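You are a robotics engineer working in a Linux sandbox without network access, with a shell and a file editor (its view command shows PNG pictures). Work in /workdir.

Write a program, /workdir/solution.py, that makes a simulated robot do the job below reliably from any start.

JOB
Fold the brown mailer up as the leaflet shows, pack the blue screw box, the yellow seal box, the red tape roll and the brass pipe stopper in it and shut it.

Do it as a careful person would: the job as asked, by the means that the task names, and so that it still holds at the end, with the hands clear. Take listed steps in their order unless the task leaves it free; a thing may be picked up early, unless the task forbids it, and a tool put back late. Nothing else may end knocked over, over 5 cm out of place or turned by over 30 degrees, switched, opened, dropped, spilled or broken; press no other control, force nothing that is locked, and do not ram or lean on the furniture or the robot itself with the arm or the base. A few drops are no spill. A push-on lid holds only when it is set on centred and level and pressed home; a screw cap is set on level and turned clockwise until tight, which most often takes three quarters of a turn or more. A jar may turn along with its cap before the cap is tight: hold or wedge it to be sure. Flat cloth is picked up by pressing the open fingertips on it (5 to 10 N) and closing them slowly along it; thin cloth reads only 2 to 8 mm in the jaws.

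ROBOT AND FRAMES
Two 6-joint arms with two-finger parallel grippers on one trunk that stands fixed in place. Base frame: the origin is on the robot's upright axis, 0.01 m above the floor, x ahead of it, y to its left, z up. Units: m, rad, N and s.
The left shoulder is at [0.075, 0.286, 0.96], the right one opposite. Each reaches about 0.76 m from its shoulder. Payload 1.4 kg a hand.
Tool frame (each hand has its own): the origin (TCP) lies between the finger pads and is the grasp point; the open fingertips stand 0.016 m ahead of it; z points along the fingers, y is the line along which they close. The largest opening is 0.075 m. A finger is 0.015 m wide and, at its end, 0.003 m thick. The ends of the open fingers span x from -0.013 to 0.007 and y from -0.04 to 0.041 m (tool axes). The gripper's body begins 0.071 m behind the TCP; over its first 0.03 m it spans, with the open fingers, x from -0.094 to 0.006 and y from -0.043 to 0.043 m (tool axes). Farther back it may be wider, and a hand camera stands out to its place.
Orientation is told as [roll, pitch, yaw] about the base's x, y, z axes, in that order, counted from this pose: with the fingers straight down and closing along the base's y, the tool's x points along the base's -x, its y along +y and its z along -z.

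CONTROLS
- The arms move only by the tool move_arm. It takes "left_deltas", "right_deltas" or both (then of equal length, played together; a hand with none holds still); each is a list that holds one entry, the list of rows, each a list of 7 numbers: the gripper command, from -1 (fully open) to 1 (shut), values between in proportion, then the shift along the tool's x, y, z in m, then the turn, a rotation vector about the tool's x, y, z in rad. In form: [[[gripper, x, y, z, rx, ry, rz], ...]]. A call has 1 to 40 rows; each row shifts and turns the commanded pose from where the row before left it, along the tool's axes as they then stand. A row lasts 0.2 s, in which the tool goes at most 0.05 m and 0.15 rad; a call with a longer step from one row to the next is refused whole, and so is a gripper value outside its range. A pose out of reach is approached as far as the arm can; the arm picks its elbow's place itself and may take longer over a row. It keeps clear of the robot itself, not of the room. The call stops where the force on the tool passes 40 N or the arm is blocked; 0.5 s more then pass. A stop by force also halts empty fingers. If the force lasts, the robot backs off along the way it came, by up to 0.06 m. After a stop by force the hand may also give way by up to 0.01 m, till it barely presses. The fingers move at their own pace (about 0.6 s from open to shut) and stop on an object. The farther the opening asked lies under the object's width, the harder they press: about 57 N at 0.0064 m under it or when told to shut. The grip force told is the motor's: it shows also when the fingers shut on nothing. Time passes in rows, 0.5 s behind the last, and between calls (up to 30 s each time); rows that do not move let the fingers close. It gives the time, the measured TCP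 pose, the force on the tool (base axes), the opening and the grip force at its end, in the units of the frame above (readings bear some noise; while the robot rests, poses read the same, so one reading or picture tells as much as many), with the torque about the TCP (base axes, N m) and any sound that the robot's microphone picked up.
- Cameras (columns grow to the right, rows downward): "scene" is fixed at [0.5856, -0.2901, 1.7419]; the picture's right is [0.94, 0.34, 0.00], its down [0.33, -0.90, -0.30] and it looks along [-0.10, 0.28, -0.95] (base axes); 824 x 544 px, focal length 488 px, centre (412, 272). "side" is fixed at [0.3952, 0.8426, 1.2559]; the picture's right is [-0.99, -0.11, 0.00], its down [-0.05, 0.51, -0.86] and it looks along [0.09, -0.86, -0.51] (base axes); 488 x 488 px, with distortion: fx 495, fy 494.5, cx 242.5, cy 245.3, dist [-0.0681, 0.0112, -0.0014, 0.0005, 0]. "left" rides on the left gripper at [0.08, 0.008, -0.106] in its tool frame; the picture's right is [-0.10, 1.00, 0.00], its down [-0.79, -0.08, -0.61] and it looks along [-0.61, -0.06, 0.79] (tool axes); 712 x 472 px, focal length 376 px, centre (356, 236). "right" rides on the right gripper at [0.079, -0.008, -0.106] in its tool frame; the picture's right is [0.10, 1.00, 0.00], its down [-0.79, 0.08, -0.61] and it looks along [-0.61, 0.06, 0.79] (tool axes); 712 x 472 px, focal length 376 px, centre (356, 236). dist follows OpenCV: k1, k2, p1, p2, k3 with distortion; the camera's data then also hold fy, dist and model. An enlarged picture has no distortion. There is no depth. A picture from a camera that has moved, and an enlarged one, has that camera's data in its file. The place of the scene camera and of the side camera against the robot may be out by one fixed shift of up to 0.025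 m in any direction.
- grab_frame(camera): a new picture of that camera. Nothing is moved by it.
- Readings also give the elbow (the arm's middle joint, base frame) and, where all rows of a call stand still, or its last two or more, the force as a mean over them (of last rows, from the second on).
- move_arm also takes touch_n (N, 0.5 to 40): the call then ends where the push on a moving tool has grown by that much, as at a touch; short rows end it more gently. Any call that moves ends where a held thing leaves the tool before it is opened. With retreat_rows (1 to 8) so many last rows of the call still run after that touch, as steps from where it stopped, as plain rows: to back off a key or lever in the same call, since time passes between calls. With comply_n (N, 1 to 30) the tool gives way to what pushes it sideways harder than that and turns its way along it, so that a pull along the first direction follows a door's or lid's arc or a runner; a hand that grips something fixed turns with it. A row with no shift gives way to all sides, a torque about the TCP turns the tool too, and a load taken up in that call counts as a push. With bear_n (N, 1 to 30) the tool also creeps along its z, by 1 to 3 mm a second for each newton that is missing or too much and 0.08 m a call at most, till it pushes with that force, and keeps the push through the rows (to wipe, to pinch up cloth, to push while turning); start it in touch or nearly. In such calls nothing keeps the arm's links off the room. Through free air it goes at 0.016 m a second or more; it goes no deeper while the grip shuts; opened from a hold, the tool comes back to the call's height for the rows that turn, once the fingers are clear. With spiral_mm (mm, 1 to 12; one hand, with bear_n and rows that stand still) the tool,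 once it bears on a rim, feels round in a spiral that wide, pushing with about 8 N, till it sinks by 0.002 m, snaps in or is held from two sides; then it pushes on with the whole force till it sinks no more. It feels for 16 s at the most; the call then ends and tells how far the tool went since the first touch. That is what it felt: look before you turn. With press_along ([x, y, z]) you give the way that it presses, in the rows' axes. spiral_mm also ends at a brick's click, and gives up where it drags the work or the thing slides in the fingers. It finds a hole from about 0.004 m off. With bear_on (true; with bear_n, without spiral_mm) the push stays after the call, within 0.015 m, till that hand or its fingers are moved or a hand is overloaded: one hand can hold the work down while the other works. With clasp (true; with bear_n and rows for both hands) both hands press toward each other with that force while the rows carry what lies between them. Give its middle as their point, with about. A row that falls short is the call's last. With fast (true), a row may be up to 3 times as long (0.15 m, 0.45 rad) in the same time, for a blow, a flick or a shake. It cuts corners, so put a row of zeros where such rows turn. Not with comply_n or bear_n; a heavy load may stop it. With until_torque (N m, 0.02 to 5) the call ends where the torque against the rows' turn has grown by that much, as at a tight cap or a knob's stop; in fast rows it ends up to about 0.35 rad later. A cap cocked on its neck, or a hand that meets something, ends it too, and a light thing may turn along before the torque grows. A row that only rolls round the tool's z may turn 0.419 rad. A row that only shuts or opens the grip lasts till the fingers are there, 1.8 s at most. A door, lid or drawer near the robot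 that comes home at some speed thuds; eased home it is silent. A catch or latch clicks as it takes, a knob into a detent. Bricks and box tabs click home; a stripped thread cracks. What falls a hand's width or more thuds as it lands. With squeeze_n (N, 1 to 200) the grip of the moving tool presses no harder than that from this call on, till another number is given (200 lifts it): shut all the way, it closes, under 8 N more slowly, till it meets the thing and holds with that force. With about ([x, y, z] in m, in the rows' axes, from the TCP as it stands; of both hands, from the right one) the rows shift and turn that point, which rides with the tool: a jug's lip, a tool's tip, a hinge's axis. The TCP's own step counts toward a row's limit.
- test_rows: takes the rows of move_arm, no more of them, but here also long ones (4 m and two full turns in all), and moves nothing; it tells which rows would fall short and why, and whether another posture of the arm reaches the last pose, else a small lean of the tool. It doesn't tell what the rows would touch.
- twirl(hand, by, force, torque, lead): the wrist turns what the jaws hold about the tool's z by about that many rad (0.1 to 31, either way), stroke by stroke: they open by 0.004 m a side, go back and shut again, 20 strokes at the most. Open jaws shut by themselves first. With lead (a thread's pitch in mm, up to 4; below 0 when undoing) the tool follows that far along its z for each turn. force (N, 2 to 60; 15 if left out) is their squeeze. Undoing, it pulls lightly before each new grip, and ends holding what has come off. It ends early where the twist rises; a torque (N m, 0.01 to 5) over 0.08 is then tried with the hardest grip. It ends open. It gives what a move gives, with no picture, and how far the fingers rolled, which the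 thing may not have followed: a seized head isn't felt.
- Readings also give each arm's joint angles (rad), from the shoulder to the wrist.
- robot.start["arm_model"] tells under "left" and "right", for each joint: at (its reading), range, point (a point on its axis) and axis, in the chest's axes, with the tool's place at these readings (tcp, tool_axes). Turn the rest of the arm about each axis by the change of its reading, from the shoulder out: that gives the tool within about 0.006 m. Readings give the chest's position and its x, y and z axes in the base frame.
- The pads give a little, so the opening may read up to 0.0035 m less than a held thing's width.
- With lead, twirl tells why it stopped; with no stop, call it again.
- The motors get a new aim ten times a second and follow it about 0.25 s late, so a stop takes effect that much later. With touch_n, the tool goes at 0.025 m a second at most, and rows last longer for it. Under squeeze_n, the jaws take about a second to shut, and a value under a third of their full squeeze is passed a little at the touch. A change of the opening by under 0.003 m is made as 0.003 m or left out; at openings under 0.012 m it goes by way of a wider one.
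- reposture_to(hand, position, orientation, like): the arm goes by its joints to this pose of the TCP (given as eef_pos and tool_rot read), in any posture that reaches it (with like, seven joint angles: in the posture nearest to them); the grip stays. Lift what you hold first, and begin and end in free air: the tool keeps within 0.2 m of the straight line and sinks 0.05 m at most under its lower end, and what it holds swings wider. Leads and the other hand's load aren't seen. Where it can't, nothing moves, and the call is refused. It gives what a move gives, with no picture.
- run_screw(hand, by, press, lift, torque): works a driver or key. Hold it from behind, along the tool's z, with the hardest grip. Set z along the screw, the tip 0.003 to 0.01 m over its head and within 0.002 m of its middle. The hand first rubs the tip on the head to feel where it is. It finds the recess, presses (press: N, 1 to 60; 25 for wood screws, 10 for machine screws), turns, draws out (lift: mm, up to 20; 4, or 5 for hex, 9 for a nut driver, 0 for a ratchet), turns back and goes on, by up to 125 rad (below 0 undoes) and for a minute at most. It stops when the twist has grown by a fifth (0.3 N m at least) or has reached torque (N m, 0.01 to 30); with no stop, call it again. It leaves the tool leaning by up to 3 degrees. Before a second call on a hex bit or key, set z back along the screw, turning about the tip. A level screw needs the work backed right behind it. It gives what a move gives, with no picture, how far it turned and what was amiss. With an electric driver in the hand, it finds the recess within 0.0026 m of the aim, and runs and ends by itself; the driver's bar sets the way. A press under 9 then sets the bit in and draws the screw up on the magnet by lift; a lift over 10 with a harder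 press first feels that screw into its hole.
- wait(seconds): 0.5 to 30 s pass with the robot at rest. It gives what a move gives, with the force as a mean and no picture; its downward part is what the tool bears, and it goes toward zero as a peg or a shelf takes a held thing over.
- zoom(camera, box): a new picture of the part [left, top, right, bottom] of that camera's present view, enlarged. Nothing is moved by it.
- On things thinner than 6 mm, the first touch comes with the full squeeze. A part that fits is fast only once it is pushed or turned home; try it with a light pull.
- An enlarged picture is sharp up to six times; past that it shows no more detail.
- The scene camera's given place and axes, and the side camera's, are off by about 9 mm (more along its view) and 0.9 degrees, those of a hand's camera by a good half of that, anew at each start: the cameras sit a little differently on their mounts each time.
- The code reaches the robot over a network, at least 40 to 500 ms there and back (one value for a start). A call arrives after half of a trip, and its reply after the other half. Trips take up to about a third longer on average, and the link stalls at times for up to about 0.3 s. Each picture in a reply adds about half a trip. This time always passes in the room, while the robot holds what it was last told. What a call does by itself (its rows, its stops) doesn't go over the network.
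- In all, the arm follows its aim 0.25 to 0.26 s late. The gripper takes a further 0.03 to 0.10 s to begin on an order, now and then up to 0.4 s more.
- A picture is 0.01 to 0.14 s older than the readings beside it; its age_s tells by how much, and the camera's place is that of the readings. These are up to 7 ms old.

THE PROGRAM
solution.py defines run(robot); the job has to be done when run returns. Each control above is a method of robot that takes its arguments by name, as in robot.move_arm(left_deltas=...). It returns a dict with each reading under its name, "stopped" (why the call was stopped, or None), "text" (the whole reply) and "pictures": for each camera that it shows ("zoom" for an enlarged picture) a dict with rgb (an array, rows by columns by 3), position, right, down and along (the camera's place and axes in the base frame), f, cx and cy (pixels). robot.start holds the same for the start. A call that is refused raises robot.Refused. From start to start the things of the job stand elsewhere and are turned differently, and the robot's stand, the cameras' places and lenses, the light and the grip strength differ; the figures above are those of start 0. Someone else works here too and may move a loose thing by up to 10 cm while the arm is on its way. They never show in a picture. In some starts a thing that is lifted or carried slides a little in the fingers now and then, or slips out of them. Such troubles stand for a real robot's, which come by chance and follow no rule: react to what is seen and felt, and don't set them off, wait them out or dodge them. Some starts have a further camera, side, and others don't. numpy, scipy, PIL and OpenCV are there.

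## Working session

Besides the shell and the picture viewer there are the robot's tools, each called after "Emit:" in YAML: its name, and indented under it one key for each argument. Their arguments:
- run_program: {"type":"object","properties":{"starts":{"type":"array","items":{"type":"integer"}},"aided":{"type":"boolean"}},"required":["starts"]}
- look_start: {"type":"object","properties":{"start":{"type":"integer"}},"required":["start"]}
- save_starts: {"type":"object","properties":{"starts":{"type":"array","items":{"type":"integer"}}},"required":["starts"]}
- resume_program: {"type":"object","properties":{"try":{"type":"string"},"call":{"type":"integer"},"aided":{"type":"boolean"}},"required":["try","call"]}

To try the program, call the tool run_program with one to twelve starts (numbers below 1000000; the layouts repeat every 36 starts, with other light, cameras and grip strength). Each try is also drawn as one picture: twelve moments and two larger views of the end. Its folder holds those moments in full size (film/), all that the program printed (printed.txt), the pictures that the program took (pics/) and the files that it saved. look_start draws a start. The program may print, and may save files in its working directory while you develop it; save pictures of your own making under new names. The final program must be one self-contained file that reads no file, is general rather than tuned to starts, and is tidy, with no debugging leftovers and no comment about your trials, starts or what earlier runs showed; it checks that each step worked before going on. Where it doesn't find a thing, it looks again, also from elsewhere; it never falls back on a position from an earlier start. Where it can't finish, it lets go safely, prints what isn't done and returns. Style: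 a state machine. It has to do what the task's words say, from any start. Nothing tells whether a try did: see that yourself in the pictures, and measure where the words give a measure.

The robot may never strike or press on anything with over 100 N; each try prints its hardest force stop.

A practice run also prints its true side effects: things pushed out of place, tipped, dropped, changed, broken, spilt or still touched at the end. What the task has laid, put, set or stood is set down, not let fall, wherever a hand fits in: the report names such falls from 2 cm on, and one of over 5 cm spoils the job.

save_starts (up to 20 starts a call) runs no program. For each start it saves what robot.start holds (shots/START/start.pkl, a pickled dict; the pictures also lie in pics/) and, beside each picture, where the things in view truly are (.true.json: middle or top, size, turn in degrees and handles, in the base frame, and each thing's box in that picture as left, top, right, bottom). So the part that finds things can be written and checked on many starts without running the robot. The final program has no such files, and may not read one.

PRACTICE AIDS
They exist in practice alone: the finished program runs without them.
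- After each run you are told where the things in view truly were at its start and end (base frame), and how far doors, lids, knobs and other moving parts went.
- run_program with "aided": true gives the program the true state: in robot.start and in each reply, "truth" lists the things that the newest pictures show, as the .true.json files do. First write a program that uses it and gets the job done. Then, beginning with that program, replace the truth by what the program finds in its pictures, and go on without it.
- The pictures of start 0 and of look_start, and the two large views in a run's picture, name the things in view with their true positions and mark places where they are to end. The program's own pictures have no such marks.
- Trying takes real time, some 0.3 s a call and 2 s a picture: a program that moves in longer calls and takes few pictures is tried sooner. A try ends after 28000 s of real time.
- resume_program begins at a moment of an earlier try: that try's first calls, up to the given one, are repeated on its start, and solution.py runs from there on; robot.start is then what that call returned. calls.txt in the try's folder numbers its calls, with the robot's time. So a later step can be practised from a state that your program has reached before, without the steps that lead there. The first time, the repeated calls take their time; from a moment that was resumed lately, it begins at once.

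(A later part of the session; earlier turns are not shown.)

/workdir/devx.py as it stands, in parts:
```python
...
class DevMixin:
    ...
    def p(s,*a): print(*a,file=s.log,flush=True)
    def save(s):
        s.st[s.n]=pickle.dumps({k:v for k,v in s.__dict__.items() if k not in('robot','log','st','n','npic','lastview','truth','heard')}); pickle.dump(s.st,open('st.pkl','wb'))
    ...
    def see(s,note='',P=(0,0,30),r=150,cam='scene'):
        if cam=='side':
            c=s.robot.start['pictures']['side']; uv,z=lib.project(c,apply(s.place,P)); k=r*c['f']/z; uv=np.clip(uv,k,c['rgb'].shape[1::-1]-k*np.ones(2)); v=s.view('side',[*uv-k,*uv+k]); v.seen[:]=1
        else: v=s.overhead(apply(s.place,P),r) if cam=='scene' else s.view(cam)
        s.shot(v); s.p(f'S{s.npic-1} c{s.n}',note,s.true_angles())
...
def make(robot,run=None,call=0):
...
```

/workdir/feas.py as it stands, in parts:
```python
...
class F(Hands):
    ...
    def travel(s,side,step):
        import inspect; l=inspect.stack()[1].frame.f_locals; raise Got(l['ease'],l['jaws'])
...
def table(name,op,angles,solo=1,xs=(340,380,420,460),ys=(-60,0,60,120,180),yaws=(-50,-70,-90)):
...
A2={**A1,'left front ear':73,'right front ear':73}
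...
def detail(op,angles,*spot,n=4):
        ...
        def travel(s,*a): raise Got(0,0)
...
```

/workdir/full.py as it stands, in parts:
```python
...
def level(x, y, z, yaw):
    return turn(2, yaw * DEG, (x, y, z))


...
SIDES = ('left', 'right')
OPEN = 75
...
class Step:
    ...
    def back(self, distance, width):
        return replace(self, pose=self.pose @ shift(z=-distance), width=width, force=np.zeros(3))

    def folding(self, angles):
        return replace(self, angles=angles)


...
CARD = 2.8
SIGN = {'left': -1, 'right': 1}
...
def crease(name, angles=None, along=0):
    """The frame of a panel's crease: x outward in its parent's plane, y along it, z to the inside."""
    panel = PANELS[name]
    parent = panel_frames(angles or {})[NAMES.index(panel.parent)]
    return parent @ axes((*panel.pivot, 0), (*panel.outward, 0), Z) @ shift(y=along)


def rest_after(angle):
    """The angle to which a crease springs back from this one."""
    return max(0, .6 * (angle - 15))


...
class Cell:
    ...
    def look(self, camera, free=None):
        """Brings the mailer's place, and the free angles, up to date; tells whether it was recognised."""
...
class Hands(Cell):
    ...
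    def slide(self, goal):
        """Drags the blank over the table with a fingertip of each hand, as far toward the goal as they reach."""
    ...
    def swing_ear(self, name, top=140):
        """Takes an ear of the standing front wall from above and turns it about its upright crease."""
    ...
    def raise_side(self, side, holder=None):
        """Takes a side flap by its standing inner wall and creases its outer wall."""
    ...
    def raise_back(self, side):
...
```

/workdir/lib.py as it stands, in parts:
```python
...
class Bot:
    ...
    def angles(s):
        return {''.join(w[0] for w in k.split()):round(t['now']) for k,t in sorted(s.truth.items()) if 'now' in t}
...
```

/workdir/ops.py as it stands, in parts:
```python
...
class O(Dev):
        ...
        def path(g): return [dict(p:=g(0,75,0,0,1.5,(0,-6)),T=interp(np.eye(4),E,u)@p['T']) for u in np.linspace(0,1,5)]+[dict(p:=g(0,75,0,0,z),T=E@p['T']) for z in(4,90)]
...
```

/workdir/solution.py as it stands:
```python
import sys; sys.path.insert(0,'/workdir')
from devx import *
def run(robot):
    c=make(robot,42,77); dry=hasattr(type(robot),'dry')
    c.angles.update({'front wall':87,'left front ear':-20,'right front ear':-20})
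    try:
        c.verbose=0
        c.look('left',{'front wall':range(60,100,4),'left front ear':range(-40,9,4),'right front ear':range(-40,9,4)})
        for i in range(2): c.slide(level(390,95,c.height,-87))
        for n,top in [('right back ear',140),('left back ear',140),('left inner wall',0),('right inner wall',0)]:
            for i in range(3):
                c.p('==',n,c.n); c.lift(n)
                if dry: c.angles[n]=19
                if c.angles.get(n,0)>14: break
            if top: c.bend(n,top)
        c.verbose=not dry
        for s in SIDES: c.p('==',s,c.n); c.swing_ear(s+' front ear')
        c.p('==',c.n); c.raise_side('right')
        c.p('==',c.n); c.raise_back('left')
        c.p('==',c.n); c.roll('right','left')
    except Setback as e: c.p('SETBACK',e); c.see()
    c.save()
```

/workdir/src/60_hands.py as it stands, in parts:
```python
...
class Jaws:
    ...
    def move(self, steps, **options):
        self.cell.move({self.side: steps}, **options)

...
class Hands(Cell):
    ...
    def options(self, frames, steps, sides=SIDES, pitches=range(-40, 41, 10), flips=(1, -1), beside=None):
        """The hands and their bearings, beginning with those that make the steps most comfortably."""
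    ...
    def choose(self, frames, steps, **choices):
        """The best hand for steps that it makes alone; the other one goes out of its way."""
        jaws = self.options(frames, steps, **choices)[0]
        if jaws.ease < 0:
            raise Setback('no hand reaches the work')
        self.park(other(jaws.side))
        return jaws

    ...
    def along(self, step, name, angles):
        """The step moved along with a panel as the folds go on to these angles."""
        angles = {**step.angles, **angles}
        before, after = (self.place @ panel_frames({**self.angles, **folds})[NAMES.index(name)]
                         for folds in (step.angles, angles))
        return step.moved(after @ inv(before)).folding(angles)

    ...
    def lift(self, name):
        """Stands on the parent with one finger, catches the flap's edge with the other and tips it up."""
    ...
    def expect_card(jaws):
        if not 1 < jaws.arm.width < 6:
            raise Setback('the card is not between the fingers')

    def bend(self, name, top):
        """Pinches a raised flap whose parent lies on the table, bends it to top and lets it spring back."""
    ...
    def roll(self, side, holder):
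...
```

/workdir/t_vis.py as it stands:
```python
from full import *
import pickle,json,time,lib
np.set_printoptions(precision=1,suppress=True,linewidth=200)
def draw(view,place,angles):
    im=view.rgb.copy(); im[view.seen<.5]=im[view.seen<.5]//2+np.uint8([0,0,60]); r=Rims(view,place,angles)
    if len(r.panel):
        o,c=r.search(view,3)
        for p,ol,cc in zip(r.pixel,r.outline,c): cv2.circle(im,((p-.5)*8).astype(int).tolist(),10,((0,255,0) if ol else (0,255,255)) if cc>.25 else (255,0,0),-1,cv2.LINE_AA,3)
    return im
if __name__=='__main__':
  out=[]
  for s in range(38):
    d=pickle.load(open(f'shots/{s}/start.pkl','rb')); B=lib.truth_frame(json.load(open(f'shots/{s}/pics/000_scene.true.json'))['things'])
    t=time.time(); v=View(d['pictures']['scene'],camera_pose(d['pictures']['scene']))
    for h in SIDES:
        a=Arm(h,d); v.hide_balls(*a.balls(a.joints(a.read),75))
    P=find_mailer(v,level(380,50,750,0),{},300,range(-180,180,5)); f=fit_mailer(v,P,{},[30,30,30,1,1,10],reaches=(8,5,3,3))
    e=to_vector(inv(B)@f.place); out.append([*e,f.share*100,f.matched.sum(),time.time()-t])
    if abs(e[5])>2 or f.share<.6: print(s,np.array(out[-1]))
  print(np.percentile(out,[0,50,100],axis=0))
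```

```bash
cd /workdir && cat src/60_hands.py
```

```text
# ---------------------------------------------------------------- what the hands do

FACE = CARD / 2 + .1    # of the card above its middle
HOVER = 60


@dataclass
class Jaws:
    """A hand that works across a crease: it closes in the x-z plane of a frame on the mailer."""
    cell: Cell
    side: str
    local: np.ndarray
    flip: int       # the camera is on this side along the crease
    pitch: float    # the fingers point this far along the crease
    trim: np.ndarray = field(default_factory=lambda: np.zeros(3))
    ease: float = 0

    @property
    def frame(self):
        return self.cell.place @ self.local @ shift(*self.trim)

    @property
    def arm(self):
        return self.cell.arms[self.side]

    def __call__(self, tilt, width, finger, x, z, force=(0, 0), grip=None, y=0):
        """The step with the tip of the inner (-1) or outer (1) finger, or their middle (0), at x and z.

        With no tilt the fingers point along -z; a positive tilt turns them toward x.
        """
        down = np.array([sin(tilt), 0, -cos(tilt)])
        pose = axes(np.array([x, y, z]) - 5 * abs(sin(self.pitch)) * down,
                    self.flip * (Y * cos(self.pitch) - down * sin(self.pitch)),
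                    down * cos(self.pitch) + Y * sin(self.pitch))
        at = self.arm.tip + Y * self.flip * finger * width / 2
        return Step(self.frame @ pose @ shift(*-at), width if grip is None else grip,
                    self.frame[:3, :3] @ [force[0], 0, force[1]], at)

    def on_flap(self, angle, radius, push=0, grip=0, y=0):
        """The step with the fingers on both faces of the flap, this far from its crease."""
        return self(angle - 90, CARD, 0, radius * cos(angle), radius * sin(angle), (0, -push), grip, y)

    def move(self, steps, **options):
        self.cell.move({self.side: steps}, **options)

    def tip(self, finger=0):
        return apply(inv(self.frame) @ self.arm.pose(), self.arm.tip + Y * self.flip * finger * self.arm.width / 2)

    def tilt(self):
        x, _, z = (inv(self.frame) @ self.arm.pose())[:3, 1] * self.flip
        return np.arctan2(z, x) / DEG

    def force(self):
        return -self.arm.force @ self.frame[:3, :3]

    def land(self, tilt, width, finger, x, z=FACE):
        """Sets the fingertips down on the work and corrects its height by what they find."""
        self.move([self(tilt, width, finger, x, z + 6)])
        for _ in range(3):
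            goal = self(tilt, width, finger, x, z - 1, (0, -7))
            self.move([self(tilt, width, finger, x, z), goal], pace=4)
            above = self.tip()[2] - apply(inv(self.frame) @ goal.pose, self.arm.tip)[2]
            self.trim[2] += np.clip(above - 1, -6, 6)
            if self.force()[2] < -5:
                return
        raise Setback('the fingertips find nothing to stand on')


class Hands(Cell):
    """The ways in which one hand, or both, work the card."""

    def options(self, frames, steps, sides=SIDES, pitches=range(-40, 41, 10), flips=(1, -1), beside=None):
        """The hands and their bearings, beginning with those that make the steps most comfortably."""
        rated = []
        for side, local, flip, pitch in product(sides, frames, flips, pitches):
            jaws = Jaws(self, side, local, flip, pitch)
            jaws.ease = self.ease(side, steps(jaws), beside)
            rated.append(jaws)
        return sorted(rated, key=lambda jaws: abs(jaws.pitch - np.mean(pitches)) / 600
                      - min(jaws.ease, .2) - jaws.ease / 100)

    def choose(self, frames, steps, **choices):
        """The best hand for steps that it makes alone; the other one goes out of its way."""
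        jaws = self.options(frames, steps, **choices)[0]
        if jaws.ease < 0:
            raise Setback('no hand reaches the work')
        self.park(other(jaws.side))
        return jaws

    def choose_pair(self, frames, steps, spots, push=22, **choices):
        """The best hand for the steps; the other one presses the blank to the table at one of the spots."""
        def pressing(jaws):
            return [jaws(0, 60, 0, 0, 85), jaws(0, 60, 0, 0, FACE, (0, -push)).folding(work[-1].angles)]
        pairs, workers = [(-1, None, None)], self.options(frames, steps, **choices)
        for rank, jaws in enumerate(workers):
            if jaws.ease < 0 or sum(better.side == jaws.side for better in workers[:rank]) > 3:
                continue
            work = steps(jaws)
            holder = self.options([level(*spot, 0, yaw) for spot, yaw in product(spots, range(0, 180, 45))], pressing,
                                  [other(jaws.side)], range(-40, 41, 20), beside=self.sweep(jaws.side, work))[0]
            pairs.append((min(jaws.ease, holder.ease), jaws, holder))
            if pairs[-1][0] > .1:
                break
        ease, jaws, holder = max(pairs, key=lambda pair: pair[0])
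        if ease < 0:
            raise Setback('the hands do not reach the work together')
        self.park(jaws.side)
        self.travel(holder.side, pressing(holder)[0])
        holder.land(0, 60, 0, 0)
        holder.move(pressing(holder)[1:])
        return jaws, holder

    def withdraw(self, side):
        """Eases a hand that presses on something, and lifts it off."""
        arm = self.arms[side]
        pose = arm.pose()
        inward = unit((arm.shoulder - pose[:3, 3]) * [1, 1, 0])
        ways = [[Step(shift(*way * far) @ pose, arm.width) for far in (2, 40, 80)]
                for way in (Z, -pose[:3, 2], Z + .4 * inward, Z + .4 * X)]
        self.move({side: max(ways, key=lambda steps: min(.05, self.ease(side, steps[1:], self.sweep(other(side)))))},
                  pace=20)

    def along(self, step, name, angles):
        """The step moved along with a panel as the folds go on to these angles."""
        angles = {**step.angles, **angles}
        before, after = (self.place @ panel_frames({**self.angles, **folds})[NAMES.index(name)]
                         for folds in (step.angles, angles))
        return step.moved(after @ inv(before)).folding(angles)

    def feel_tips(self, side):
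        """Learns by touching the base how far the fingertips stand out."""
        jaws = self.choose([level(0, 0, 0, yaw) for yaw in (0, 90)], lambda jaws: [jaws(0, 30, 0, 0, z) for z in (0, 60)],
                           sides=[side], pitches=range(-30, 31, 15))
        self.travel(side, jaws(0, 30, 0, 0, 40))
        jaws.land(0, 30, 0, 0)
        jaws.arm.tip, jaws.trim = jaws.arm.tip + jaws.trim, np.zeros(3)
        jaws.move([jaws(0, 30, 0, 0, z) for z in (5, HOVER)], pace=20)

    def slide(self, goal):
        """Drags the blank over the table with a fingertip of each hand, as far toward the goal as they reach."""
        def dragging(jaws):
            first = jaws(0, 10, 0, 0, FACE)
            track = [apply(between(self.place, goal, part) @ jaws.local, (0, 0, 0)) for part in np.linspace(0, 1, 5)]
            return [first.back(70, 10)] + [
                replace(first.moved(shift(*point - track[0])), force=5 * unit(point - last) - 14 * Z)
                for last, point in zip(track[:1] + track, track)]
        frames = panel_frames(self.angles)
        spots = [spot for spot in np.array([(130, 0), (-130, 0), (40, 0), (-40, 0), (50, -90), (-50, -90),
                                            (40, 90), (-40, 90), (60, 175), (-60, 175)])
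                 if frames[panel_at(spot)][2, 2] > .999]
        for share in (1, .6, .6, .6):
            goal = between(self.place, goal, share)
            able = [[jaws for spot in spots
                     for jaws in self.options([level(*spot, 0, 90 - heading(self.place) - 30 * SIGN[side])], dragging,
                                              [side], (-20, 0, 20), [1])[:1] if jaws.ease > .05] for side in SIDES]
            pairs = [(min(norm(left.local[:2, 3] - right.local[:2, 3]) / 1000, left.ease,
                          self.ease('right', dragging(right), self.sweep('left', dragging(left)))), left, right)
                     for left, right in product(*able)]
            ease, *hands = max(pairs, key=lambda pair: pair[0], default=[0])
            if ease > .1:
                break
        else:
            raise Setback('the hands cannot drag the blank')
        self.p('slide', share, ease, *[(jaws.local[:2, 3], jaws.pitch) for jaws in hands])
        self.park('right')
        for jaws in hands:
            self.travel(jaws.side, dragging(jaws)[0])
            jaws.land(0, 10, 0, 0)
        self.move({jaws.side: dragging(jaws)[1:] for jaws in hands}, pace=10)
        self.place = goal
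        for side in SIDES:
            self.withdraw(side)
        self.look('left')

    def lift(self, name):
        """Stands on the parent with one finger, catches the flap's edge with the other and tips it up."""
        length, top = span(name), 48
        press, squeeze = (20, 10) if 'ear' in name else (23, 14) if 'inner' in name else (25, 18)
        width = min(OPEN, length + 16)
        inner, flat = (length - width) * .58, -CARD / width / DEG
        jaws = self.choose(grips(name), lambda jaws: [jaws(0, OPEN, -1, inner, HOVER)] + [
            jaws(tilt, length, -1, 0, FACE, (0, -press)) for tilt in (0, top)], pitches=range(-30, 31, 10))
        self.travel(jaws.side, jaws(0, OPEN, -1, inner, HOVER))
        self.look(jaws.side)
        tilt = flat - .8
        jaws.land(tilt, width, -1, inner)
        for _ in range(3):
            jaws.move([jaws(tilt, width, -1, inner, FACE, (0, -press))], pace=8)
            jaws.trim[2] -= np.clip((jaws.force()[2] + press) / 3.5, -3, 3)
            if abs(jaws.tilt() - flat) < .8:
                break
            tilt -= np.clip(jaws.tilt() - flat, -1, 1)
        jaws.move([jaws(tilt + more, length - inner, -1, inner, FACE, (0, -press), length + 2)
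                   for more in (0, 0, .3, .6)], squeeze=squeeze)
        width = jaws.arm.width
        jaws.move([jaws(top * part, width + (length - 3 - width) * part, -1, inner + (width - length) * part,
                        FACE + part, (-.2 * squeeze * sin(top * part), -press), 0)
                   for part in np.r_[-.02, np.linspace(.02, 1, 12)]], squeeze=squeeze)
        width, inner, rest = jaws.arm.width, jaws.tip(-1)[0] - 1, rest_after(top) - 2
        if width > length - 12:
            back = [jaws(top + (rest - top) * part, width + (length + 3 - width) * part, -1, inner, FACE + 1,
                         (0, -press + (press - 3) * part)) for part in np.linspace(0, 1, 5)]
            back += [jaws(rest, length + 6, -1, inner - 1, 4), jaws(rest / 2, OPEN, -1, inner - 7, 10)]
        else:
            back = [jaws(jaws.tilt(), width, -1, inner, 20)]
        jaws.move(back + [jaws(0, OPEN, -1, -10, HOVER + 10)])
        self.look(jaws.side, {name: range(0, 50, 4)})

    def pinching(self, jaws, name, tilt, depth=20, spare=7):
        """The steps that straddle a raised flap, and those that close on it, which turns it to 90 + tilt."""
        length, start = span(name), self.angles[name]
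        depth = min(depth, (length * sin(start) - 1 - spare * abs(sin(tilt))) / cos(tilt))

        def closing(angle, push, more=None, deep=depth):
            width = min(OPEN, depth * np.tan((90 + tilt - angle) * DEG) + CARD)
            return jaws(tilt, width, 1, length * cos(angle) + deep * sin(tilt) + FACE,
                        length * sin(angle) - deep * cos(tilt), (0, -push),
                        min(OPEN, width + more) if more else 0).folding({name: angle})
        return ([closing(start, 0, 2 * spare + 10, -20), closing(start, 0, 2 * spare)],
                [closing(start, 0)] * 3 + [closing(start + (90 + tilt - start) * part ** 1.5, 3)
                                           for part in np.linspace(.2, 1, 8)])

    def pinch(self, jaws, name, tilt):
        """Takes a raised flap by its faces; gives the grip's distance from the crease."""
        straddle, close = self.pinching(jaws, name, tilt)
        self.travel(jaws.side, straddle[0])
        jaws.move(straddle[1:])
        jaws.move(close, squeeze=25)
        jaws.move(close[-1:] * 2)
        self.expect_card(jaws)
        return jaws.tip()[2] / cos(tilt) - 5 * abs(sin(jaws.pitch))

    @staticmethod
    def expect_card(jaws):
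        if not 1 < jaws.arm.width < 6:
            raise Setback('the card is not between the fingers')

    def bend(self, name, top):
        """Pinches a raised flap whose parent lies on the table, bends it to top and lets it spring back."""
        length = span(name)

        def steps(jaws):
            straddle, close = self.pinching(jaws, name, tilt)
            return straddle + [close[-1], jaws.on_flap(top, length - 15, 5).folding({name: top})]
        for tilt in np.maximum([-25, -12, 0], self.angles[name] - 90):
            if self.options(grips(name), steps)[0].ease > .08:
                break
        jaws = self.choose(grips(name), steps)
        radius = self.pinch(jaws, name, tilt)
        jaws.move([jaws.on_flap(angle, radius, 5) for angle in np.linspace(90 + tilt, top, 10)], pace=8)
        rest = max(rest_after(top), 90 + tilt)
        jaws.move([jaws.on_flap(angle, radius, 2) for angle in np.linspace(top, rest, 6)]
                  + [jaws.on_flap(rest, radius, 0, 40)] * 2 + [jaws.on_flap(rest, length + 25, 0, OPEN)])
        self.angles[name] = rest_after(top)
        self.look(jaws.side, {name: range(16, 104, 4)})

    def swing_ear(self, name, top=140):
        """Takes an ear of the standing front wall from above and turns it about its upright crease."""
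        down = SIGN[name.split()[0]]

        def at(jaws, angle, height=37, grip=0):
            return jaws.on_flap(angle, 28, 0, grip, down * (23.5 - height)).folding({name: angle})

        def steps(jaws):
            start = max(22, self.angles.get(name, 0))
            swung = [self.along(at(jaws, angle), name, {'front wall': 88}) for angle in np.linspace(start, top, 8)]
            straddle = [jaws(start - 90, CARD, 0, 28, 34 * sin(self.angles[name]), grip=50, y=down * (23.5 - height))
                        for height in (90, 37)]
            return [*straddle, at(jaws, start), *swung]
        jaws, holder = self.choose_pair([crease(name, self.angles)], steps,
                                        [(-down * 45, 10), (-down * 40, 100), (0, 170), (-down * 60, 170)],
                                        pitches=range(down * 60, down * 121, down * 15))
        self.travel(jaws.side, steps(jaws)[0])
        self.look(jaws.side)
        jaws.move(steps(jaws)[1:2])
        jaws.move(steps(jaws)[2:3] * 3)
        self.expect_card(jaws)
        jaws.move(steps(jaws)[3:])
        rest = rest_after(top)
        jaws.move([at(jaws, angle) for angle in np.linspace(top, rest, 5)[1:]]
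                  + [at(jaws, rest, grip=30)] * 2 + [at(jaws, rest, 100, OPEN)])
        self.angles[name] = rest
        self.look(jaws.side, {name: range(0, 104, 4), 'front wall': range(76, 101, 4)})
        self.withdraw(holder.side)

    def raise_side(self, side, holder=None):
        """Takes a side flap by its standing inner wall and creases its outer wall."""
        inner, outer = f'{side} inner wall', f'{side} outer wall'
        tilt = max(-25, self.angles[inner] - 90)

        def raised(jaws, angle, force):
            step = self.along(self.pinching(jaws, inner, tilt)[1][-1], inner,
                              {outer: angle, inner: 90 + tilt + (-80 - tilt) * angle / 90})
            return replace(step, force=jaws.frame[:3, :3] @ [-sin(angle), 0, cos(angle)] * force)

        def steps(jaws):
            return self.pinching(jaws, inner, tilt)[0] + [raised(jaws, angle, 1 + angle / 45) for angle in range(15, 91, 15)]
        if holder:
            jaws = self.options(grips(inner), steps, [other(holder)], beside=self.sweep(holder))[0]
            self.p('raise', jaws.flip, jaws.pitch, jaws.ease)
            holder = None
        else:
            jaws, holder = self.choose_pair(grips(inner), steps, [(-SIGN[side] * 45, y) for y in (10, 100, 170)])
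        self.pinch(jaws, inner, tilt)
        jaws.move(steps(jaws)[2:], pace=8)
        self.see('raised', (0, 0, 0), 160)
        last = raised(jaws, 45, 0)
        jaws.move([raised(jaws, 68, 2), last] + [replace(last, width=40)] * 2 + [last.back(45, OPEN)])
        self.angles[outer] = 45
        self.look(jaws.side, {outer: range(0, 64, 4), inner: range(16, 64, 4)})
        if holder:
            self.withdraw(holder.side)

    def raise_back(self, side):
        """Raises the back wall by its ear on this side, and keeps holding it there."""
        ear, sign = f'{side} back ear', SIGN[side]

        def at(jaws, angle, grip=0, push=0):
            """The ear pivots between the fingertips: the hand only leans as far as the rising lid needs."""
            way = angle + 48
            step = replace(jaws, pitch=jaws.pitch * angle / 90)(0, CARD, 0, 0, 46 * sin(way), grip=grip,
                                                                y=sign * (46 * cos(way) - 23.5))
            return replace(step, force=self.place[:3, :3] @ [0, -sin(way), cos(way)] * push,
                           angles={ear: 90, 'back wall': angle})

        def steps(jaws):
            start = self.angles.get('back wall', 0)
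            raised = [at(jaws, angle, 0, 2 + angle / 14) for angle in np.linspace(start, 90, 8)[1:]]
            return [at(jaws, start).back(45, 60), at(jaws, start, 56), at(jaws, start),
                    *raised, replace(raised[-1], force=-20 * Z)]
        jaws, holder = self.choose_pair([crease(ear)], steps, [(-sign * 45, -5), (-sign * 20, -5)],
                                        pitches=range(35 * sign, 56 * sign, 10 * sign))
        self.travel(jaws.side, steps(jaws)[0])
        jaws.move(steps(jaws)[1:2])
        jaws.move(steps(jaws)[2:3] * 3)
        self.expect_card(jaws)
        jaws.move(steps(jaws)[3:-1], squeeze=25)
        jaws.move(steps(jaws)[-1:] * 2)
        self.angles.update(steps(jaws)[-1].angles)
        self.see('up', (0, 0, 0), 160)
        self.withdraw(holder.side)
        return jaws

    def roll(self, side, holder):
        """Rolls a creased side flap over the ears between the open fingers and closes them till the tabs are in."""
        outer, top, inner = (f'{side} {part}' for part in ('outer wall', 'wall top', 'inner wall'))

        def folded(jaws, angle, radius=32):
            """The inner wall lies at this angle to the table."""
            x, z = -7 + radius * cos(angle) + FACE * sin(angle), 65 + radius * sin(angle) - FACE * cos(angle)
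            tilt = (angle - 270) * .45
            return jaws(tilt, (FACE - x) / cos(tilt), -1, x, z, (-5, -5)).folding(
                {outer: 90, top: (angle - 90) / 2, inner: (angle - 90) / 2})

        def steps(jaws):
            return [jaws(-40, OPEN, -1, 90, 90),
                    jaws(-40, OPEN, -1, 40, 88, (-2, 0)).folding({outer: 60, inner: 40}),
                    jaws(-40, OPEN, -1, -5, 85, (-3, -2)).folding({outer: 75, top: 20, inner: 50}),
                    jaws(-40, 60, -1, -30, 75, (-4, -4)).folding({outer: 85, top: 30, inner: 55}),
                    *(folded(jaws, angle) for angle in range(180, 271, 10))]
        jaws = self.options([crease(outer, along=-SIGN[side] * y) for y in (0, 12)], steps, [other(holder)],
                            range(5 * SIGN[side], 46 * SIGN[side], 5 * SIGN[side]), beside=self.sweep(holder))[0]
        self.p('roll', jaws.flip, jaws.pitch, jaws.ease)
        path = steps(jaws)
        self.travel(jaws.side, path[0])
        for a, b in ((1, 3), (3, 5), (5, 10), (10, 14)):
            jaws.move(path[a:b], pace=6, spin=3)
            self.see('roll', (SIGN[side] * 60, 0, 30), 130)
        jaws.move([jaws(0, 10, 0, -3.5, 33, (0, -15), 0)] * 3)
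        self.angles.update(path[-1].angles)
        self.see('rolled', (SIGN[side] * 60, 0, 30), 130)
        return jaws


def grips(name):
    """Where along its crease a flap can be taken: the front wall has a notch in its middle."""
    return [crease(name, along=along) for along in ((-35, 35) if name == 'front wall' else (0,))]
```

```bash
cd /workdir && cat devx.py dry.py feas.py lg v.py build.py; cat runs/036_start33/solution.py
```

```text
import sys,os,copy,pickle,json
sys.path.insert(0,'/workdir')
import full
from full import *
import lib
from t_vis import draw
def short(n): return {'tuck':'tf','left wing':'llw','right wing':'rlw'}.get(n) or ''.join(w[0] for w in n.split())
fm=lambda v,n=1:' '.join(f'{x:.{n}f}' for x in np.ravel(v))
class DevMixin:
    def setup(s,call=0,st=None):
        s.log=open('log.txt','w'); s.n=call; s.st=st or {}; s.npic=0; s.truth={}
    def p(s,*a): print(*a,file=s.log,flush=True)
    def save(s):
        s.st[s.n]=pickle.dumps({k:v for k,v in s.__dict__.items() if k not in('robot','log','st','n','npic','lastview','truth','heard')}); pickle.dump(s.st,open('st.pkl','wb'))
    def call(s,name,**a):
        if name!='move_arm': s.save()
        r=super().call(name,**a); s.n+=1; s.t=r.get('t')
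        if name in('zoom','grab_frame'): s.truth={t['name'].replace('brown mailer ',''):t for t in r.get('truth',[])}
        for k,v in r.items():
            if name not in('zoom','grab_frame') and not k.startswith(('left','right','chest','truth','pictures','text','stopped','arm_model','stops')) and k!='t': s.p(f'  c{s.n}',k,v)
        if r.get('stopped'): s.p(f'  c{s.n} STOP',r['stopped'][:110])
        for l in r['text'].split('\n'):
            if 'out of reach' in l: s.p(f'  c{s.n} !!',l[:170])
        s.save(); return r
    def view(s,camera,box=None):
        s.lastview=v=super().view(camera,box); return v
    def shot(s,v,place=None,angles=None):
        cv2.imwrite(f'v{s.npic}.png',draw(v,s.place if place is None else place,s.angles if angles is None else angles)[...,::-1]); cv2.imwrite(f'r{s.npic}.png',v.rgb[...,::-1])
        pickle.dump(dict(pose=v.pose,focal=v.focal,centre=v.centre,seen=np.packbits(v.seen>.5),place=s.place,angles=s.angles,truth=s.truth),open(f'r{s.npic}.pkl','wb')); s.npic+=1
    def true_angles(s): return ' '.join(f"{''.join(w[0] for w in k.split())}{t['now']:.0f}" for k,t in sorted(s.truth.items()) if abs(t.get('now',0))>1.5)
    def match(s,view,free=None,**k):
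        f=super().match(view,free,**k); s.shot(view,f.place,f.angles)
        s.p(f'V{s.npic-1} c{s.n} {f.share:.2f}/{f.matched.sum():.0f} d',fm(to_vector(inv(s.place)@f.place)[[0,1,2,5]],0),*[f'{short(n)}={f.angles.get(n,0):.0f}/{f.matched[NAMES.index(n)]}' for n in free or()],'|',s.true_angles()); return f
    def see(s,note='',P=(0,0,30),r=150,cam='scene'):
        if cam=='side':
            c=s.robot.start['pictures']['side']; uv,z=lib.project(c,apply(s.place,P)); k=r*c['f']/z; uv=np.clip(uv,k,c['rgb'].shape[1::-1]-k*np.ones(2)); v=s.view('side',[*uv-k,*uv+k]); v.seen[:]=1
        else: v=s.overhead(apply(s.place,P),r) if cam=='scene' else s.view(cam)
        s.shot(v); s.p(f'S{s.npic-1} c{s.n}',note,s.true_angles())
    def choose(s,*a,**k):
        j=super().choose(*a,**k); s.p('choose',j.side,j.flip,j.pitch,fm(j.local[:3,3],0),f'ease {j.ease:.2f}'); return j
    def choose_pair(s,*a,**k):
        js=super().choose_pair(*a,**k); s.p('pair',*[f'{j.side} {j.flip} {j.pitch} {fm(j.local[:3,3],0)} ease {j.ease:.2f} |' for j in js]); return js
    def send(s,orders,pace,spin,**k):
        s.save(); super().send(orders,pace,spin,**k)
        for h in orders:
            e=to_vector(inv(s.arms[h].order)@s.arms[h].read)
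            if pace>40 and (norm(e[:3])>4 or norm(e[3:])>1.2): s.p(f'  c{s.n} travel err',fm(e))
    def move(s,paths,**k):
        try: super().move(paths,**k)
        except Setback as e:
            if 'cannot' in str(e):
                for h,st in paths.items(): q=s.arms[h].aim(st)[1]; s.p('  lee',fm(s.arms[h].leeway(q),2),'room',fm(s.room(h,q,st[0].width,None)),'q',fm(q[-1]/DEG,0))
            raise
    def tell(s,j,note=''):
        a=j.arm; s.p(f' c{s.n} {note} in',fm(j.tip(-1)),'out',fm(j.tip(1)[::2]),f'a{j.tilt():.1f} w{a.width:.1f} F',fm(a.force@j.frame[:3,:3],0))
class DevCell(DevMixin,Hands): pass
class Shim:
    def __init__(s,robot,start): s._r=robot; s.start=start
    def __getattr__(s,k): return getattr(s._r,k)
def make(robot,run=None,call=0):
    if run is None:
        c=DevCell(robot); c.setup(); pickle.dump({k:v for k,v in robot.start.items()},open('start.pkl','wb')); return c
    import glob,shutil
    d=glob.glob(f'/workdir/runs/{run:03d}_*')[0]; shutil.copy(d+'/start.pkl','start.pkl')
    c=DevCell(Shim(robot,pickle.load(open('start.pkl','rb')))); st={k:v for k,v in pickle.load(open(d+'/st.pkl','rb')).items() if k<=call}
    c.__dict__.update(pickle.loads(st[call])); c.setup(call,st)
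    if hasattr(type(robot),'dry'): robot.attach(c)
    return c

_move=Jaws.move
def _told(j,steps,**k):
    import inspect
    f=inspect.stack()[1]
    try: _move(j,steps,**k)
    finally:
        if getattr(j.cell,'verbose',1): j.cell.tell(j,f.function)
Jaws.move=_told
"""offline run of solution.py with a perfect arm and no vision"""
import sys,os; sys.path.insert(0,'/workdir'); os.makedirs('/tmp/dry',exist_ok=True); os.chdir('/tmp/dry')
from devx import *
class Fake:
    dry=True
    class Refused(Exception): pass
    def attach(s,c):
        s.c=c; s.T={h:a.order.copy() for h,a in c.arms.items()}; s.w={h:a.width for h,a in c.arms.items()}; s.t=0
        c.log=sys.stdout; c.verbose='v' in sys.argv
        Jaws.land=lambda j,t,w,f,x,z=FACE:j.move([j(t,w,f,x,z)]); DevCell.save=lambda s:None; DevCell.see=lambda *a,**k:None
        DevCell.look=lambda c,*a,**k:Fit(c.place,c.angles,np.full(len(NAMES),50),1)
    def move_arm(s,**k):
        r=dict(text='',stopped=None)
        for h in SIDES:
            for row in k.get(h+'_deltas',[[]])[0]:
                assert norm(np.array(row[1:4]))<=.05 and norm(np.array(row[4:]))<=.15,row
                s.T[h]=s.T[h]@from_vector(np.array(row[1:])/np.repeat([.001,DEG],3)); s.w[h]=max(2.3,(1-row[0])*37.5)
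            r.update({h+'_eef_pos':s.T[h][:3,3]/1000,h+'_tool_rot':Rotation.from_matrix(s.T[h][:3,:3]*[-1,1,-1]).as_euler('xyz'),h+'_ft_force':[0,0,6.],h+'_wrist_torque':[0,0,0.],h+'_width':s.w[h]/1000,h+'_grasp_force':0})
        return r
import solution,time
t=time.time(); f=Fake(); solution.run(f); print('dry ok',f.c.n,round(time.time()-t))
import sys,os; sys.path.insert(0,'/workdir'); os.makedirs('/tmp/dry',exist_ok=True); os.chdir('/tmp/dry')
from devx import *
class Got(Exception): pass
class F(Hands):
    def park(s,side): pass
    def choose(s,frames,steps,**k): j=s.options(frames,steps,**k)[0]; raise Got(j.ease,j)
    def choose_pair(s,frames,steps,spots,push=22,**k):
        if s.solo: s.choose(frames,steps,**k)
        s.last=[]
        try: super().choose_pair(frames,steps,spots,push,**k)
        except Setback: raise Got(-1,None)
    def travel(s,side,step):
        import inspect; l=inspect.stack()[1].frame.f_locals; raise Got(l['ease'],l['jaws'])
def cell():
    d='/workdir/runs/036_start33'; c=F(Shim(None,pickle.load(open(d+'/start.pkl','rb')))); c.solo=1; return c
def rate(c,op,angles,x,y,yaw):
    c.place=level(x,y,752,yaw); c.angles=dict(angles)
    try: op(c)
    except Got as g: return g.args
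def table(name,op,angles,solo=1,xs=(340,380,420,460),ys=(-60,0,60,120,180),yaws=(-50,-70,-90)):
    c=cell(); c.solo=solo; print(name,'| cols y',ys,'x yaws',yaws)
    for x in xs:
        out=[]
        for yaw in yaws:
            for y in ys:
                e,j=rate(c,op,angles,x,y,yaw); out.append('  .' if e<0 else f'{j.side[0]}{min(99,e*100):02.0f}')
            out.append('|')
        print(x,*out,flush=True)
A1={'right back ear':73,'left back ear':73,'left inner wall':46,'right inner wall':46,'front wall':90}
A2={**A1,'left front ear':73,'right front ear':73}
def explain(c,j,w,beside=None):
    q,o=j.arm.aim(w); b=np.r_[q,o]; wd=max(s.width for s in w)
    return f'{j.side} {j.flip} {j.pitch} {fm(j.local[:3,3],0)} e{j.ease:.2f} lee {j.arm.leeway(b).min():.2f} trunk {c.room(j.side,b,wd,None):.0f} oth {c.room(j.side,b,wd,beside):.0f} card {fm([c.clearance(j.side,a,s.width,BLADES,s.angles) for a,s in zip(q,w)],0)} q {fm(q[[0,-1],1:]/DEG,0)}'
def detail(op,angles,*spot,n=4):
    class G(F):
        def options(s,frames,steps,*a,**k):
            o=super().options(frames,steps,*a,**k)
            for j in o[:1 if steps.__name__=='pressing' else n]: print(steps.__name__,explain(s,j,steps(j),k.get('beside')))
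            return o
        def p(s,*a): pass
        def travel(s,*a): raise Got(0,0)
    c=cell(); c.__class__=G; c.solo=0; rate(c,op,angles,*spot)
#!/bin/sh
cat $(ls -d /workdir/runs/* | tail -1)/log.txt | cut -c1-${1:-200}
import sys,glob,cv2
from model import sheet
a=sys.argv[1:]
d=sorted(glob.glob('/workdir/runs/*'))[-1] if a[0]=='-' else glob.glob(f'/workdir/runs/{int(a[0]):03d}_*')[0]
n=len(glob.glob(d+'/v*.png')); idx=[i%n for i in (eval(a[3],{'n':n}) if len(a)>3 else range(n))]
sheet([cv2.imread(f'{d}/{a[4] if len(a)>4 else "v"}{i}.png')[...,::-1] for i in idx],int(a[1]),float(a[2]),labels=idx)
import glob,sys
s='\n\n'.join(open(f).read().strip('\n')+'\n' for f in sorted(glob.glob('/workdir/src/*.py')))
open('/workdir/full.py','w').write(s)
if 'final' in sys.argv: open('/workdir/solution.py','w').write(s)
import sys; sys.path.insert(0,'/workdir')
from devx import *
def run(robot):
    c=make(robot)
    for s in SIDES: c.park(s)
    v=c.view('scene'); c.place=find_mailer(v,c.place,{},300,range(-180,180,5))
    v=c.overhead(apply(c.place,(0,60,0)),280); seen=c.match(v,doubt=(30,30,30,1,1,10)).place; c.place=level(*seen[:3,3],heading(seen))
    for side in SIDES:
        arm=c.arms[side]
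        for x,y,z,yaw,ty,tx in [(-40,0,130,0,-10,0),(0,0,70,60,-10,0),(0,0,60,-60,-10,0),(0,0,70,0,-35,0),(-30,0,70,0,-10,35),(-30,0,70,0,-10,-35),(-100,60,60,0,0,0),(-100,-60,60,0,0,0)]:
            d=c.place[:3,3]-arm.shoulder
            T=level(*c.place[:3,3],np.arctan2(d[1],d[0])/DEG)@turn(1,ty*DEG,(x,y,z))@turn(0,tx*DEG)@turn(2,yaw*DEG)@turn(1,np.pi)
            if c.ease(side,[Step(T,OPEN)])>.1: c.gauge(side,T); c.p(side,len(c.shots),fm(to_vector(c.place)),c.shots[-1][3])
        c.park(side)
    for a in c.arms.values(): c.p(fm(a.offset/DEG),'|',fm(a.flex/FLEX),'|',fm(np.std([to_vector(inv(a.tool(s[1]+a.sag(s[1])))@c.place@s[2]@inv(a.mount)) for s in c.shots if s[0]==a.side],0),2))
    c.scene_error=c.place@inv(seen); c.p(fm(to_vector(inv(c.place)@seen))); c.look('scene'); c.save()
```

View /workdir/start0/pics/000_scene.png

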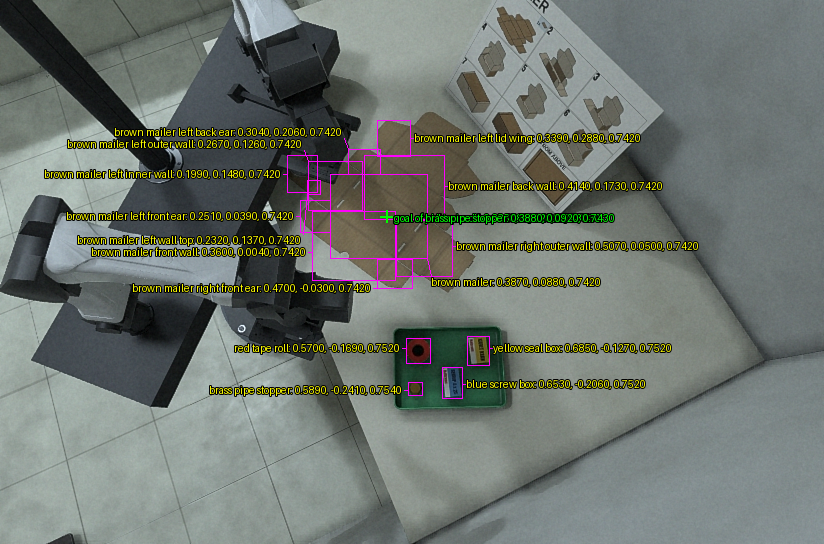

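```bash
cd /workdir && ls runs/042_start33 runs/042_start33/film | head -60; cat > /tmp/f1.py <<'E'
import sys; sys.path.insert(0,'/workdir')
from feas import *
A3={**A2,'right outer wall':45,'left inner wall':20,'right inner wall':30}
table('raise_back solo',lambda c:c.raise_back('left'),A3,1,xs=(380,410,440,470),ys=(0,60,120,180),yaws=(-60,-75,-90))
detail(lambda c:c.raise_back('left'),A3,420,95,-87)
E
time python3 /tmp/f1.py
```

```text
runs/042_start33:
calls.txt
film
film.png
log.txt
pics
printed.txt
r0.pkl
r0.png
r1.pkl
r1.png
r2.pkl
r2.png
r3.pkl
r3.png
r4.pkl
r4.png
r5.pkl
r5.png
r6.pkl
r6.png
r7.pkl
r7.png
r8.pkl
r8.png
r9.pkl
r9.png
solution.py
st.pkl
start.pkl
v0.png
v1.png
v2.png
v3.png
v4.png
v5.png
v6.png
v7.png
v8.png
v9.png

runs/042_start33/film:
00_92s.png
01_97s.png
02_105s.png
03_113s.png
04_122s.png
05_130s.png
06_130s.png
07_139s.png
08_146s.png
09_155s.png
10_164s.png
11_164s.png
raise_back solo | cols y (0, 60, 120, 180) x yaws (-60, -75, -90)
380   .   .   .   . |   .   .   .   . | l06 l02   .   . |
410 l17 l14 l09 l05 | l16 l13 l09 l05 |   . l19 l17 l16 |
440 l35 l32 l28 l24 |   . l23 l28 l25 |   .   .   . l07 |
470 l20 l29 l33 l33 |   .   .   . l04 |   .   .   .   . |
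steps left 1 -45 -90 80 0 e0.23 lee 0.23 trunk 34 oth 34 card 100 58 48 47 46 43 40 38 30 18 18 q 59 46 75 90 16 19 139 -20 108 19
steps left 1 -55 -90 80 0 e0.14 lee 0.23 trunk 21 oth 21 card 100 58 48 48 47 46 43 35 23 10 10 q 59 46 75 90 16 22 148 -41 113 17
steps left 1 -35 -90 80 0 e-0.04 lee 0.23 trunk 55 oth 55 card 100 58 48 47 45 41 38 31 14 -2 -2 q 59 46 75 90 16 21 129 -3 103 20
steps right 1 -45 -90 80 0 e-1.26 lee -0.27 trunk 47 oth 47 card 54 28 28 37 43 47 49 40 29 18 18 q 79 14 87 90 42 71 40 40 126 47
pressing right -1 40 20 -5 0 e-0.06 lee 1.21 trunk 80 oth -2 card 48 -3 q 32 99 9 89 -1 43 104 -6 89 -1
pressing right -1 40 20 -5 0 e-0.06 lee 1.21 trunk 80 oth 0 card 48 -3 q 32 99 9 89 -1 43 104 -6 89 -1
real	0m2.794s
user	0m2.717s
sys	0m0.182s
```

```bash
cd /workdir
python3 - <<'E'
import re
s=open('/workdir/src/60_hands.py').read()
a=s.index("    def raise_back(self, side):"); b=s.index("    def roll(self")
s=s[:a]+'''    def raise_back(self, side):
        """Turns the back wall up by its ear on this side; gives the hand if it holds the wall upright."""
        ear, sign, start = f'{side} back ear', SIGN[side], self.angles.get('back wall', 0)

        def at(jaws, angle, grip=0, push=0):
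            step = jaws(0, CARD, 0, 0, 24, grip=grip, y=sign * 5).folding({ear: 90})
            return replace(self.along(step, 'back wall', {'back wall': angle}), force=-push * Z)

        def steps(jaws):
            return [at(jaws, start).back(60, 60), at(jaws, start, 50), at(jaws, start),
                    *(at(jaws, angle, 0, 8) for angle in np.linspace(start, top, 8))]
        for lean, top in ((45, 91), (20, 65), (10, 60), (0, 50), (-10, 40)):
            choices = dict(frames=[crease(ear, self.angles)], steps=steps, sides=[side], pitches=[-sign * lean])
            if self.options(**choices)[0].ease > .06:
                break
        jaws = self.choose(**choices)
        self.travel(side, steps(jaws)[0])
        jaws.move(steps(jaws)[1:2])
        jaws.move(steps(jaws)[2:3] * 3)
        self.expect_card(jaws)
        jaws.move(steps(jaws)[3:])
        self.see('up', (0, 0, 0), 160)
        if top > 90:
            jaws.move([at(jaws, top, 0, 18)])
            self.angles.update({ear: 90, 'back wall': 90})
            return jaws
        rest = rest_after(top)
        jaws.move([at(jaws, angle, 0, 3) for angle in np.linspace(top, rest, 4)]
                  + [at(jaws, rest, 40)] * 2 + [at(jaws, rest).back(60, OPEN)])
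        self.angles['back wall'] = rest
        self.look(side, {'back wall': range(0, 60, 4)})

'''+s[b:]
open('/workdir/src/60_hands.py','w').write(s)
E
python3 build.py; cat > /tmp/f1.py <<'E'
import sys; sys.path.insert(0,'/workdir')
from feas import *
k=dict(xs=(300,340,380,420,460),ys=(-40,20,80,140),yaws=(-45,-60,-75,-90))
A={'front wall':87}
for s in SIDES:
    table(s+' back ear lift',lambda c:c.lift(s+' back ear'),A,1,**k)
    table(s+' back ear bend',lambda c:c.bend(s+' back ear',140),{**A,s+' back ear':20},1,**k)
A3={**A2,'right outer wall':45,'left inner wall':20,'right inner wall':30,'back wall':30}
table('raise_back solo',lambda c:c.raise_back('left'),A3,1,**k)
table('raise_back solo, left raised',lambda c:c.raise_back('left'),{**A3,'left outer wall':45,'left inner wall':30},1,**k)
E
time python3 /tmp/f1.py
```

```text
left back ear lift | cols y (-40, 20, 80, 140) x yaws (-45, -60, -75, -90)
300 r15 r01 l09 l14 | r15   . l10 l20 | r31 r01 l22 l24 | r39 l10 l36 l35 |
340 r27 r01 l03 l15 | r39 l08 l04 l22 | r16 l01 l13 l35 | r01 l01 l29 l25 |
380 r40 r01 l07 l07 | r01   . l01 l09 | r01   . l01 l24 | r01 l01 l18 l43 |
420 r01   .   . l01 | r01   .   . l01 |   .   . l01 l07 |   .   . l01 l34 |
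460 r01   .   .   . |   .   .   .   . |   .   .   . l01 |   .   . l01 l01 |
left back ear bend | cols y (-40, 20, 80, 140) x yaws (-45, -60, -75, -90)
300 r15 r04   . l04 | r24 r00 l07 l10 | r33 r01 l01 l20 | r43 r01 l11 l37 |
340 r15 r01   . l12 | r43 r01   . l01 | r26 r01 l01 l10 | r09   . l01 l30 |
380 r26 r01   . l02 | r12   .   .   . | r01   .   . l01 | r01   . l01 l20 |
420 r01 r01   .   . | r01   .   .   . |   .   .   . l01 |   .   .   . l01 |
460   .   .   .   . |   .   .   .   . |   .   .   .   . |   .   .   . l01 |
right back ear lift | cols y (-40, 20, 80, 140) x yaws (-45, -60, -75, -90)
300 r35 l37 l45 l54 | r26 l27 l38 l49 | r39 l19 l33 l47 | r19 l18 l31 l48 |
340 r43 r17 l32 l40 | r43 l24 l38 l35 | r33 l11 l36 l33 | r10 r01 l41 l34 |
380 r10 r01 l32 l37 | r43 r01 l17 l33 | r17 l04 l01 l38 | r01   . l01 l43 |
420 r01   . l01 l19 | r01 r01 l12 l02 | r01   .   . l01 | r01   . l01 l01 |
460   .   .   . l01 | r01   . l01   . |   .   .   .   . |   .   .   . l01 |
right back ear bend | cols y (-40, 20, 80, 140) x yaws (-45, -60, -75, -90)
300 r42 r27 l15 l20 | r42 l26 l22 l10 | r11 l12 l11 l37 | r01 l28 l17 l22 |
340 r38 l22 l37 l23 | r39 l26 l21 l14 | l04 l09 l43 l19 | r01 l01 l43 l36 |
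380 r20 r01 l27 l14 | r13 l07 l16 l41 | r01 l04 l01 l43 |   .   . l05 l43 |
420 r01   . l04 l22 | r01   . l10 l01 |   .   .   . l01 |   .   . l01 l12 |
460   .   .   . l07 | r01   . l04   . |   .   .   .   . |   .   .   . l01 |
raise_back solo | cols y (-40, 20, 80, 140) x yaws (-45, -60, -75, -90)
300   .   .   .   . |   .   .   .   . |   .   .   .   . |   .   .   .   . |
340   .   .   .   . |   .   .   .   . | l08 l07 l06 l04 | l15 l14 l13 l12 |
380 l17 l19 l18 l17 | l15 l14 l13 l12 | l29 l29 l27 l07 | l41 l40 l39 l38 |
420 l22 l22 l22 l22 | l42 l08 l10 l10 | l42 l42 l42 l42 | l38 l42 l42 l42 |
460 l15 l19 l19 l16 | l40 l42 l42 l42 | l30 l42 l42 l42 | l34 l28 l42 l42 |
raise_back solo, left raised | cols y (-40, 20, 80, 140) x yaws (-45, -60, -75, -90)
300   .   .   .   . |   .   .   .   . |   .   .   .   . |   .   .   .   . |
340   .   .   .   . |   .   .   .   . | l08 l07 l06 l04 | l15 l14 l13 l12 |
380 l17 l19 l18 l17 | l15 l14 l13 l12 | l29 l29 l27 l07 | l41 l40 l39 l38 |
420 l22 l22 l22 l22 | l42 l08 l10 l10 | l42 l42 l42 l42 | l38 l42 l42 l42 |
460 l15 l19 l19 l16 | l40 l42 l42 l42 | l30 l42 l42 l42 | l34 l28 l42 l42 |
real	0m58.341s
user	0m57.950s
sys	0m0.136s
```

```bash
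cd /workdir && cat > solution.py <<'E'
import sys; sys.path.insert(0,'/workdir')
from devx import *
def run(robot):
    c=make(robot,42,77); dry=hasattr(type(robot),'dry')
    c.angles.update({'front wall':87,'left front ear':-20,'right front ear':-20})
    try:
        c.verbose=0
        c.look('left',{'front wall':range(60,100,4),'left front ear':range(-40,9,4),'right front ear':range(-40,9,4)})
        for i in range(2): c.slide(level(385,135,c.height,-90))
        for n,top in [('right back ear',140),('left back ear',140),('left inner wall',0),('right inner wall',0)]:
            for i in range(3):
                c.p('==',n,c.n); c.lift(n)
                if dry: c.angles[n]=19
                if c.angles.get(n,0)>14: break
            if top: c.bend(n,top)
        for s in SIDES: c.p('==',s,c.n); c.swing_ear(s+' front ear')
        c.verbose=not dry
        for s in SIDES[::-1]: c.p('==',c.n); c.raise_side(s)
        for i in range(3):
            c.p('==',c.n)
            if c.raise_back('left'): break
        c.p('==',c.n); c.roll('right','left')
    except Setback as e: c.p('SETBACK',e); c.see()
    c.save()
E
python3 dry.py
```

```text
slide 0.6 0.1531113300730005 (array([-60., 175.]), 0) (array([40.,  0.]), 0)
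slide 1 0.26 (array([-130.,    0.]), 0) (array([130.,   0.]), 0)
== right back ear 92
choose left -1 10 90 80 0 ease 0.39
choose left -1 10 90 80 0 ease 0.42
== left back ear 107
choose left 1 -10 -90 80 0 ease 0.42
choose left 1 -10 -90 80 0 ease 0.15
== left inner wall 121
choose left 1 -20 -165 0 0 ease 0.29
== right inner wall 129
choose left -1 20 165 0 0 ease 0.23
== left 136
pair left 1 -90 -90 -58 23 ease 0.57 | right -1 40 60 170 0 ease 0.16 |
== right 146
pair right -1 90 90 -58 23 ease 0.07 | left -1 0 -60 170 0 ease 0.20 |
== 156
pair right -1 20 165 0 0 ease 0.26 | left 1 -40 -45 170 0 ease 0.22 |
== 167
pair left 1 0 -165 0 0 ease 0.42 | right -1 40 45 100 0 ease 0.17 |
== 178
choose left 1 0 -90 80 0 ease 0.25
== 184
choose left 1 20 -90 78 8 ease 0.36
== 189
choose left 1 20 -90 77 12 ease 0.36
== 194
roll -1 25 0.271227737845296
dry ok 200 6
```

```bash
cd /workdir && sed -i "s/        for s in SIDES: c.p('==',s,c.n); c.swing_ear/        c.slide(level(418,105,c.height,-90))\n&/" solution.py && python3 dry.py | tail -18
```

```text
slide 1 0.26 (array([-130.,    0.]), 0) (array([130.,   0.]), 0)
== left 143
pair left 1 -90 -90 -58 23 ease 0.73 | right -1 40 60 170 0 ease 0.16 |
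== right 153
pair right -1 90 90 -58 23 ease 0.19 | left 1 -40 -60 170 0 ease 0.14 |
== 163
pair right -1 20 165 0 0 ease 0.31 | left 1 -40 -45 170 0 ease 0.18 |
== 174
pair left 1 0 -165 0 0 ease 0.32 | right -1 40 45 100 0 ease 0.17 |
== 185
choose left 1 0 -90 80 0 ease 0.20
== 191
choose left 1 20 -90 78 8 ease 0.27
== 196
choose left 1 20 -90 77 12 ease 0.36
== 201
roll -1 25 0.27480262050331494
dry ok 207 6
```

```bash
cd /workdir && cat > /tmp/f1.py <<'E'
import sys; sys.path.insert(0,'/workdir')
from feas import *
A3={**A2,'right outer wall':45,'left outer wall':45,'left inner wall':30,'right inner wall':30,'back wall':30}
detail(lambda c:c.raise_back('left'),A3,418,105,-90,n=2)
E
python3 /tmp/f1.py
```

```text
steps left 1 45 -90 77 12 e-1.28 lee -0.29 trunk 47 oth 47 card 44 17 17 17 12 12 12 12 12 12 11 q 77 14 104 87 11 21 140 -26 104 14
steps left -1 45 -90 77 12 e-1.86 lee -0.86 trunk 46 oth 46 card 65 24 27 27 27 27 24 9 6 -5 -11 q 51 57 87 87 -167 33 153 -50 108 -162
steps left 1 20 -90 77 12 e0.42 lee 0.61 trunk 95 oth 95 card 55 22 29 29 29 28 27 26 25 24 21 q 38 79 53 92 14 22 135 -20 103 14
steps left -1 20 -90 77 12 e-1.80 lee -0.80 trunk 68 oth 68 card 45 18 24 24 20 11 0 -10 -5 -6 -7 q 22 108 41 93 -163 30 150 -43 106 -163
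steps left 1 20 -90 77 12 e0.42 lee 0.61 trunk 95 oth 95 card 55 22 29 29 29 28 27 26 25 24 21 q 38 79 53 92 14 22 135 -20 103 14
steps left -1 20 -90 77 12 e-1.80 lee -0.80 trunk 68 oth 68 card 45 18 24 24 20 11 0 -10 -5 -6 -7 q 22 108 41 93 -163 30 150 -43 106 -163
```

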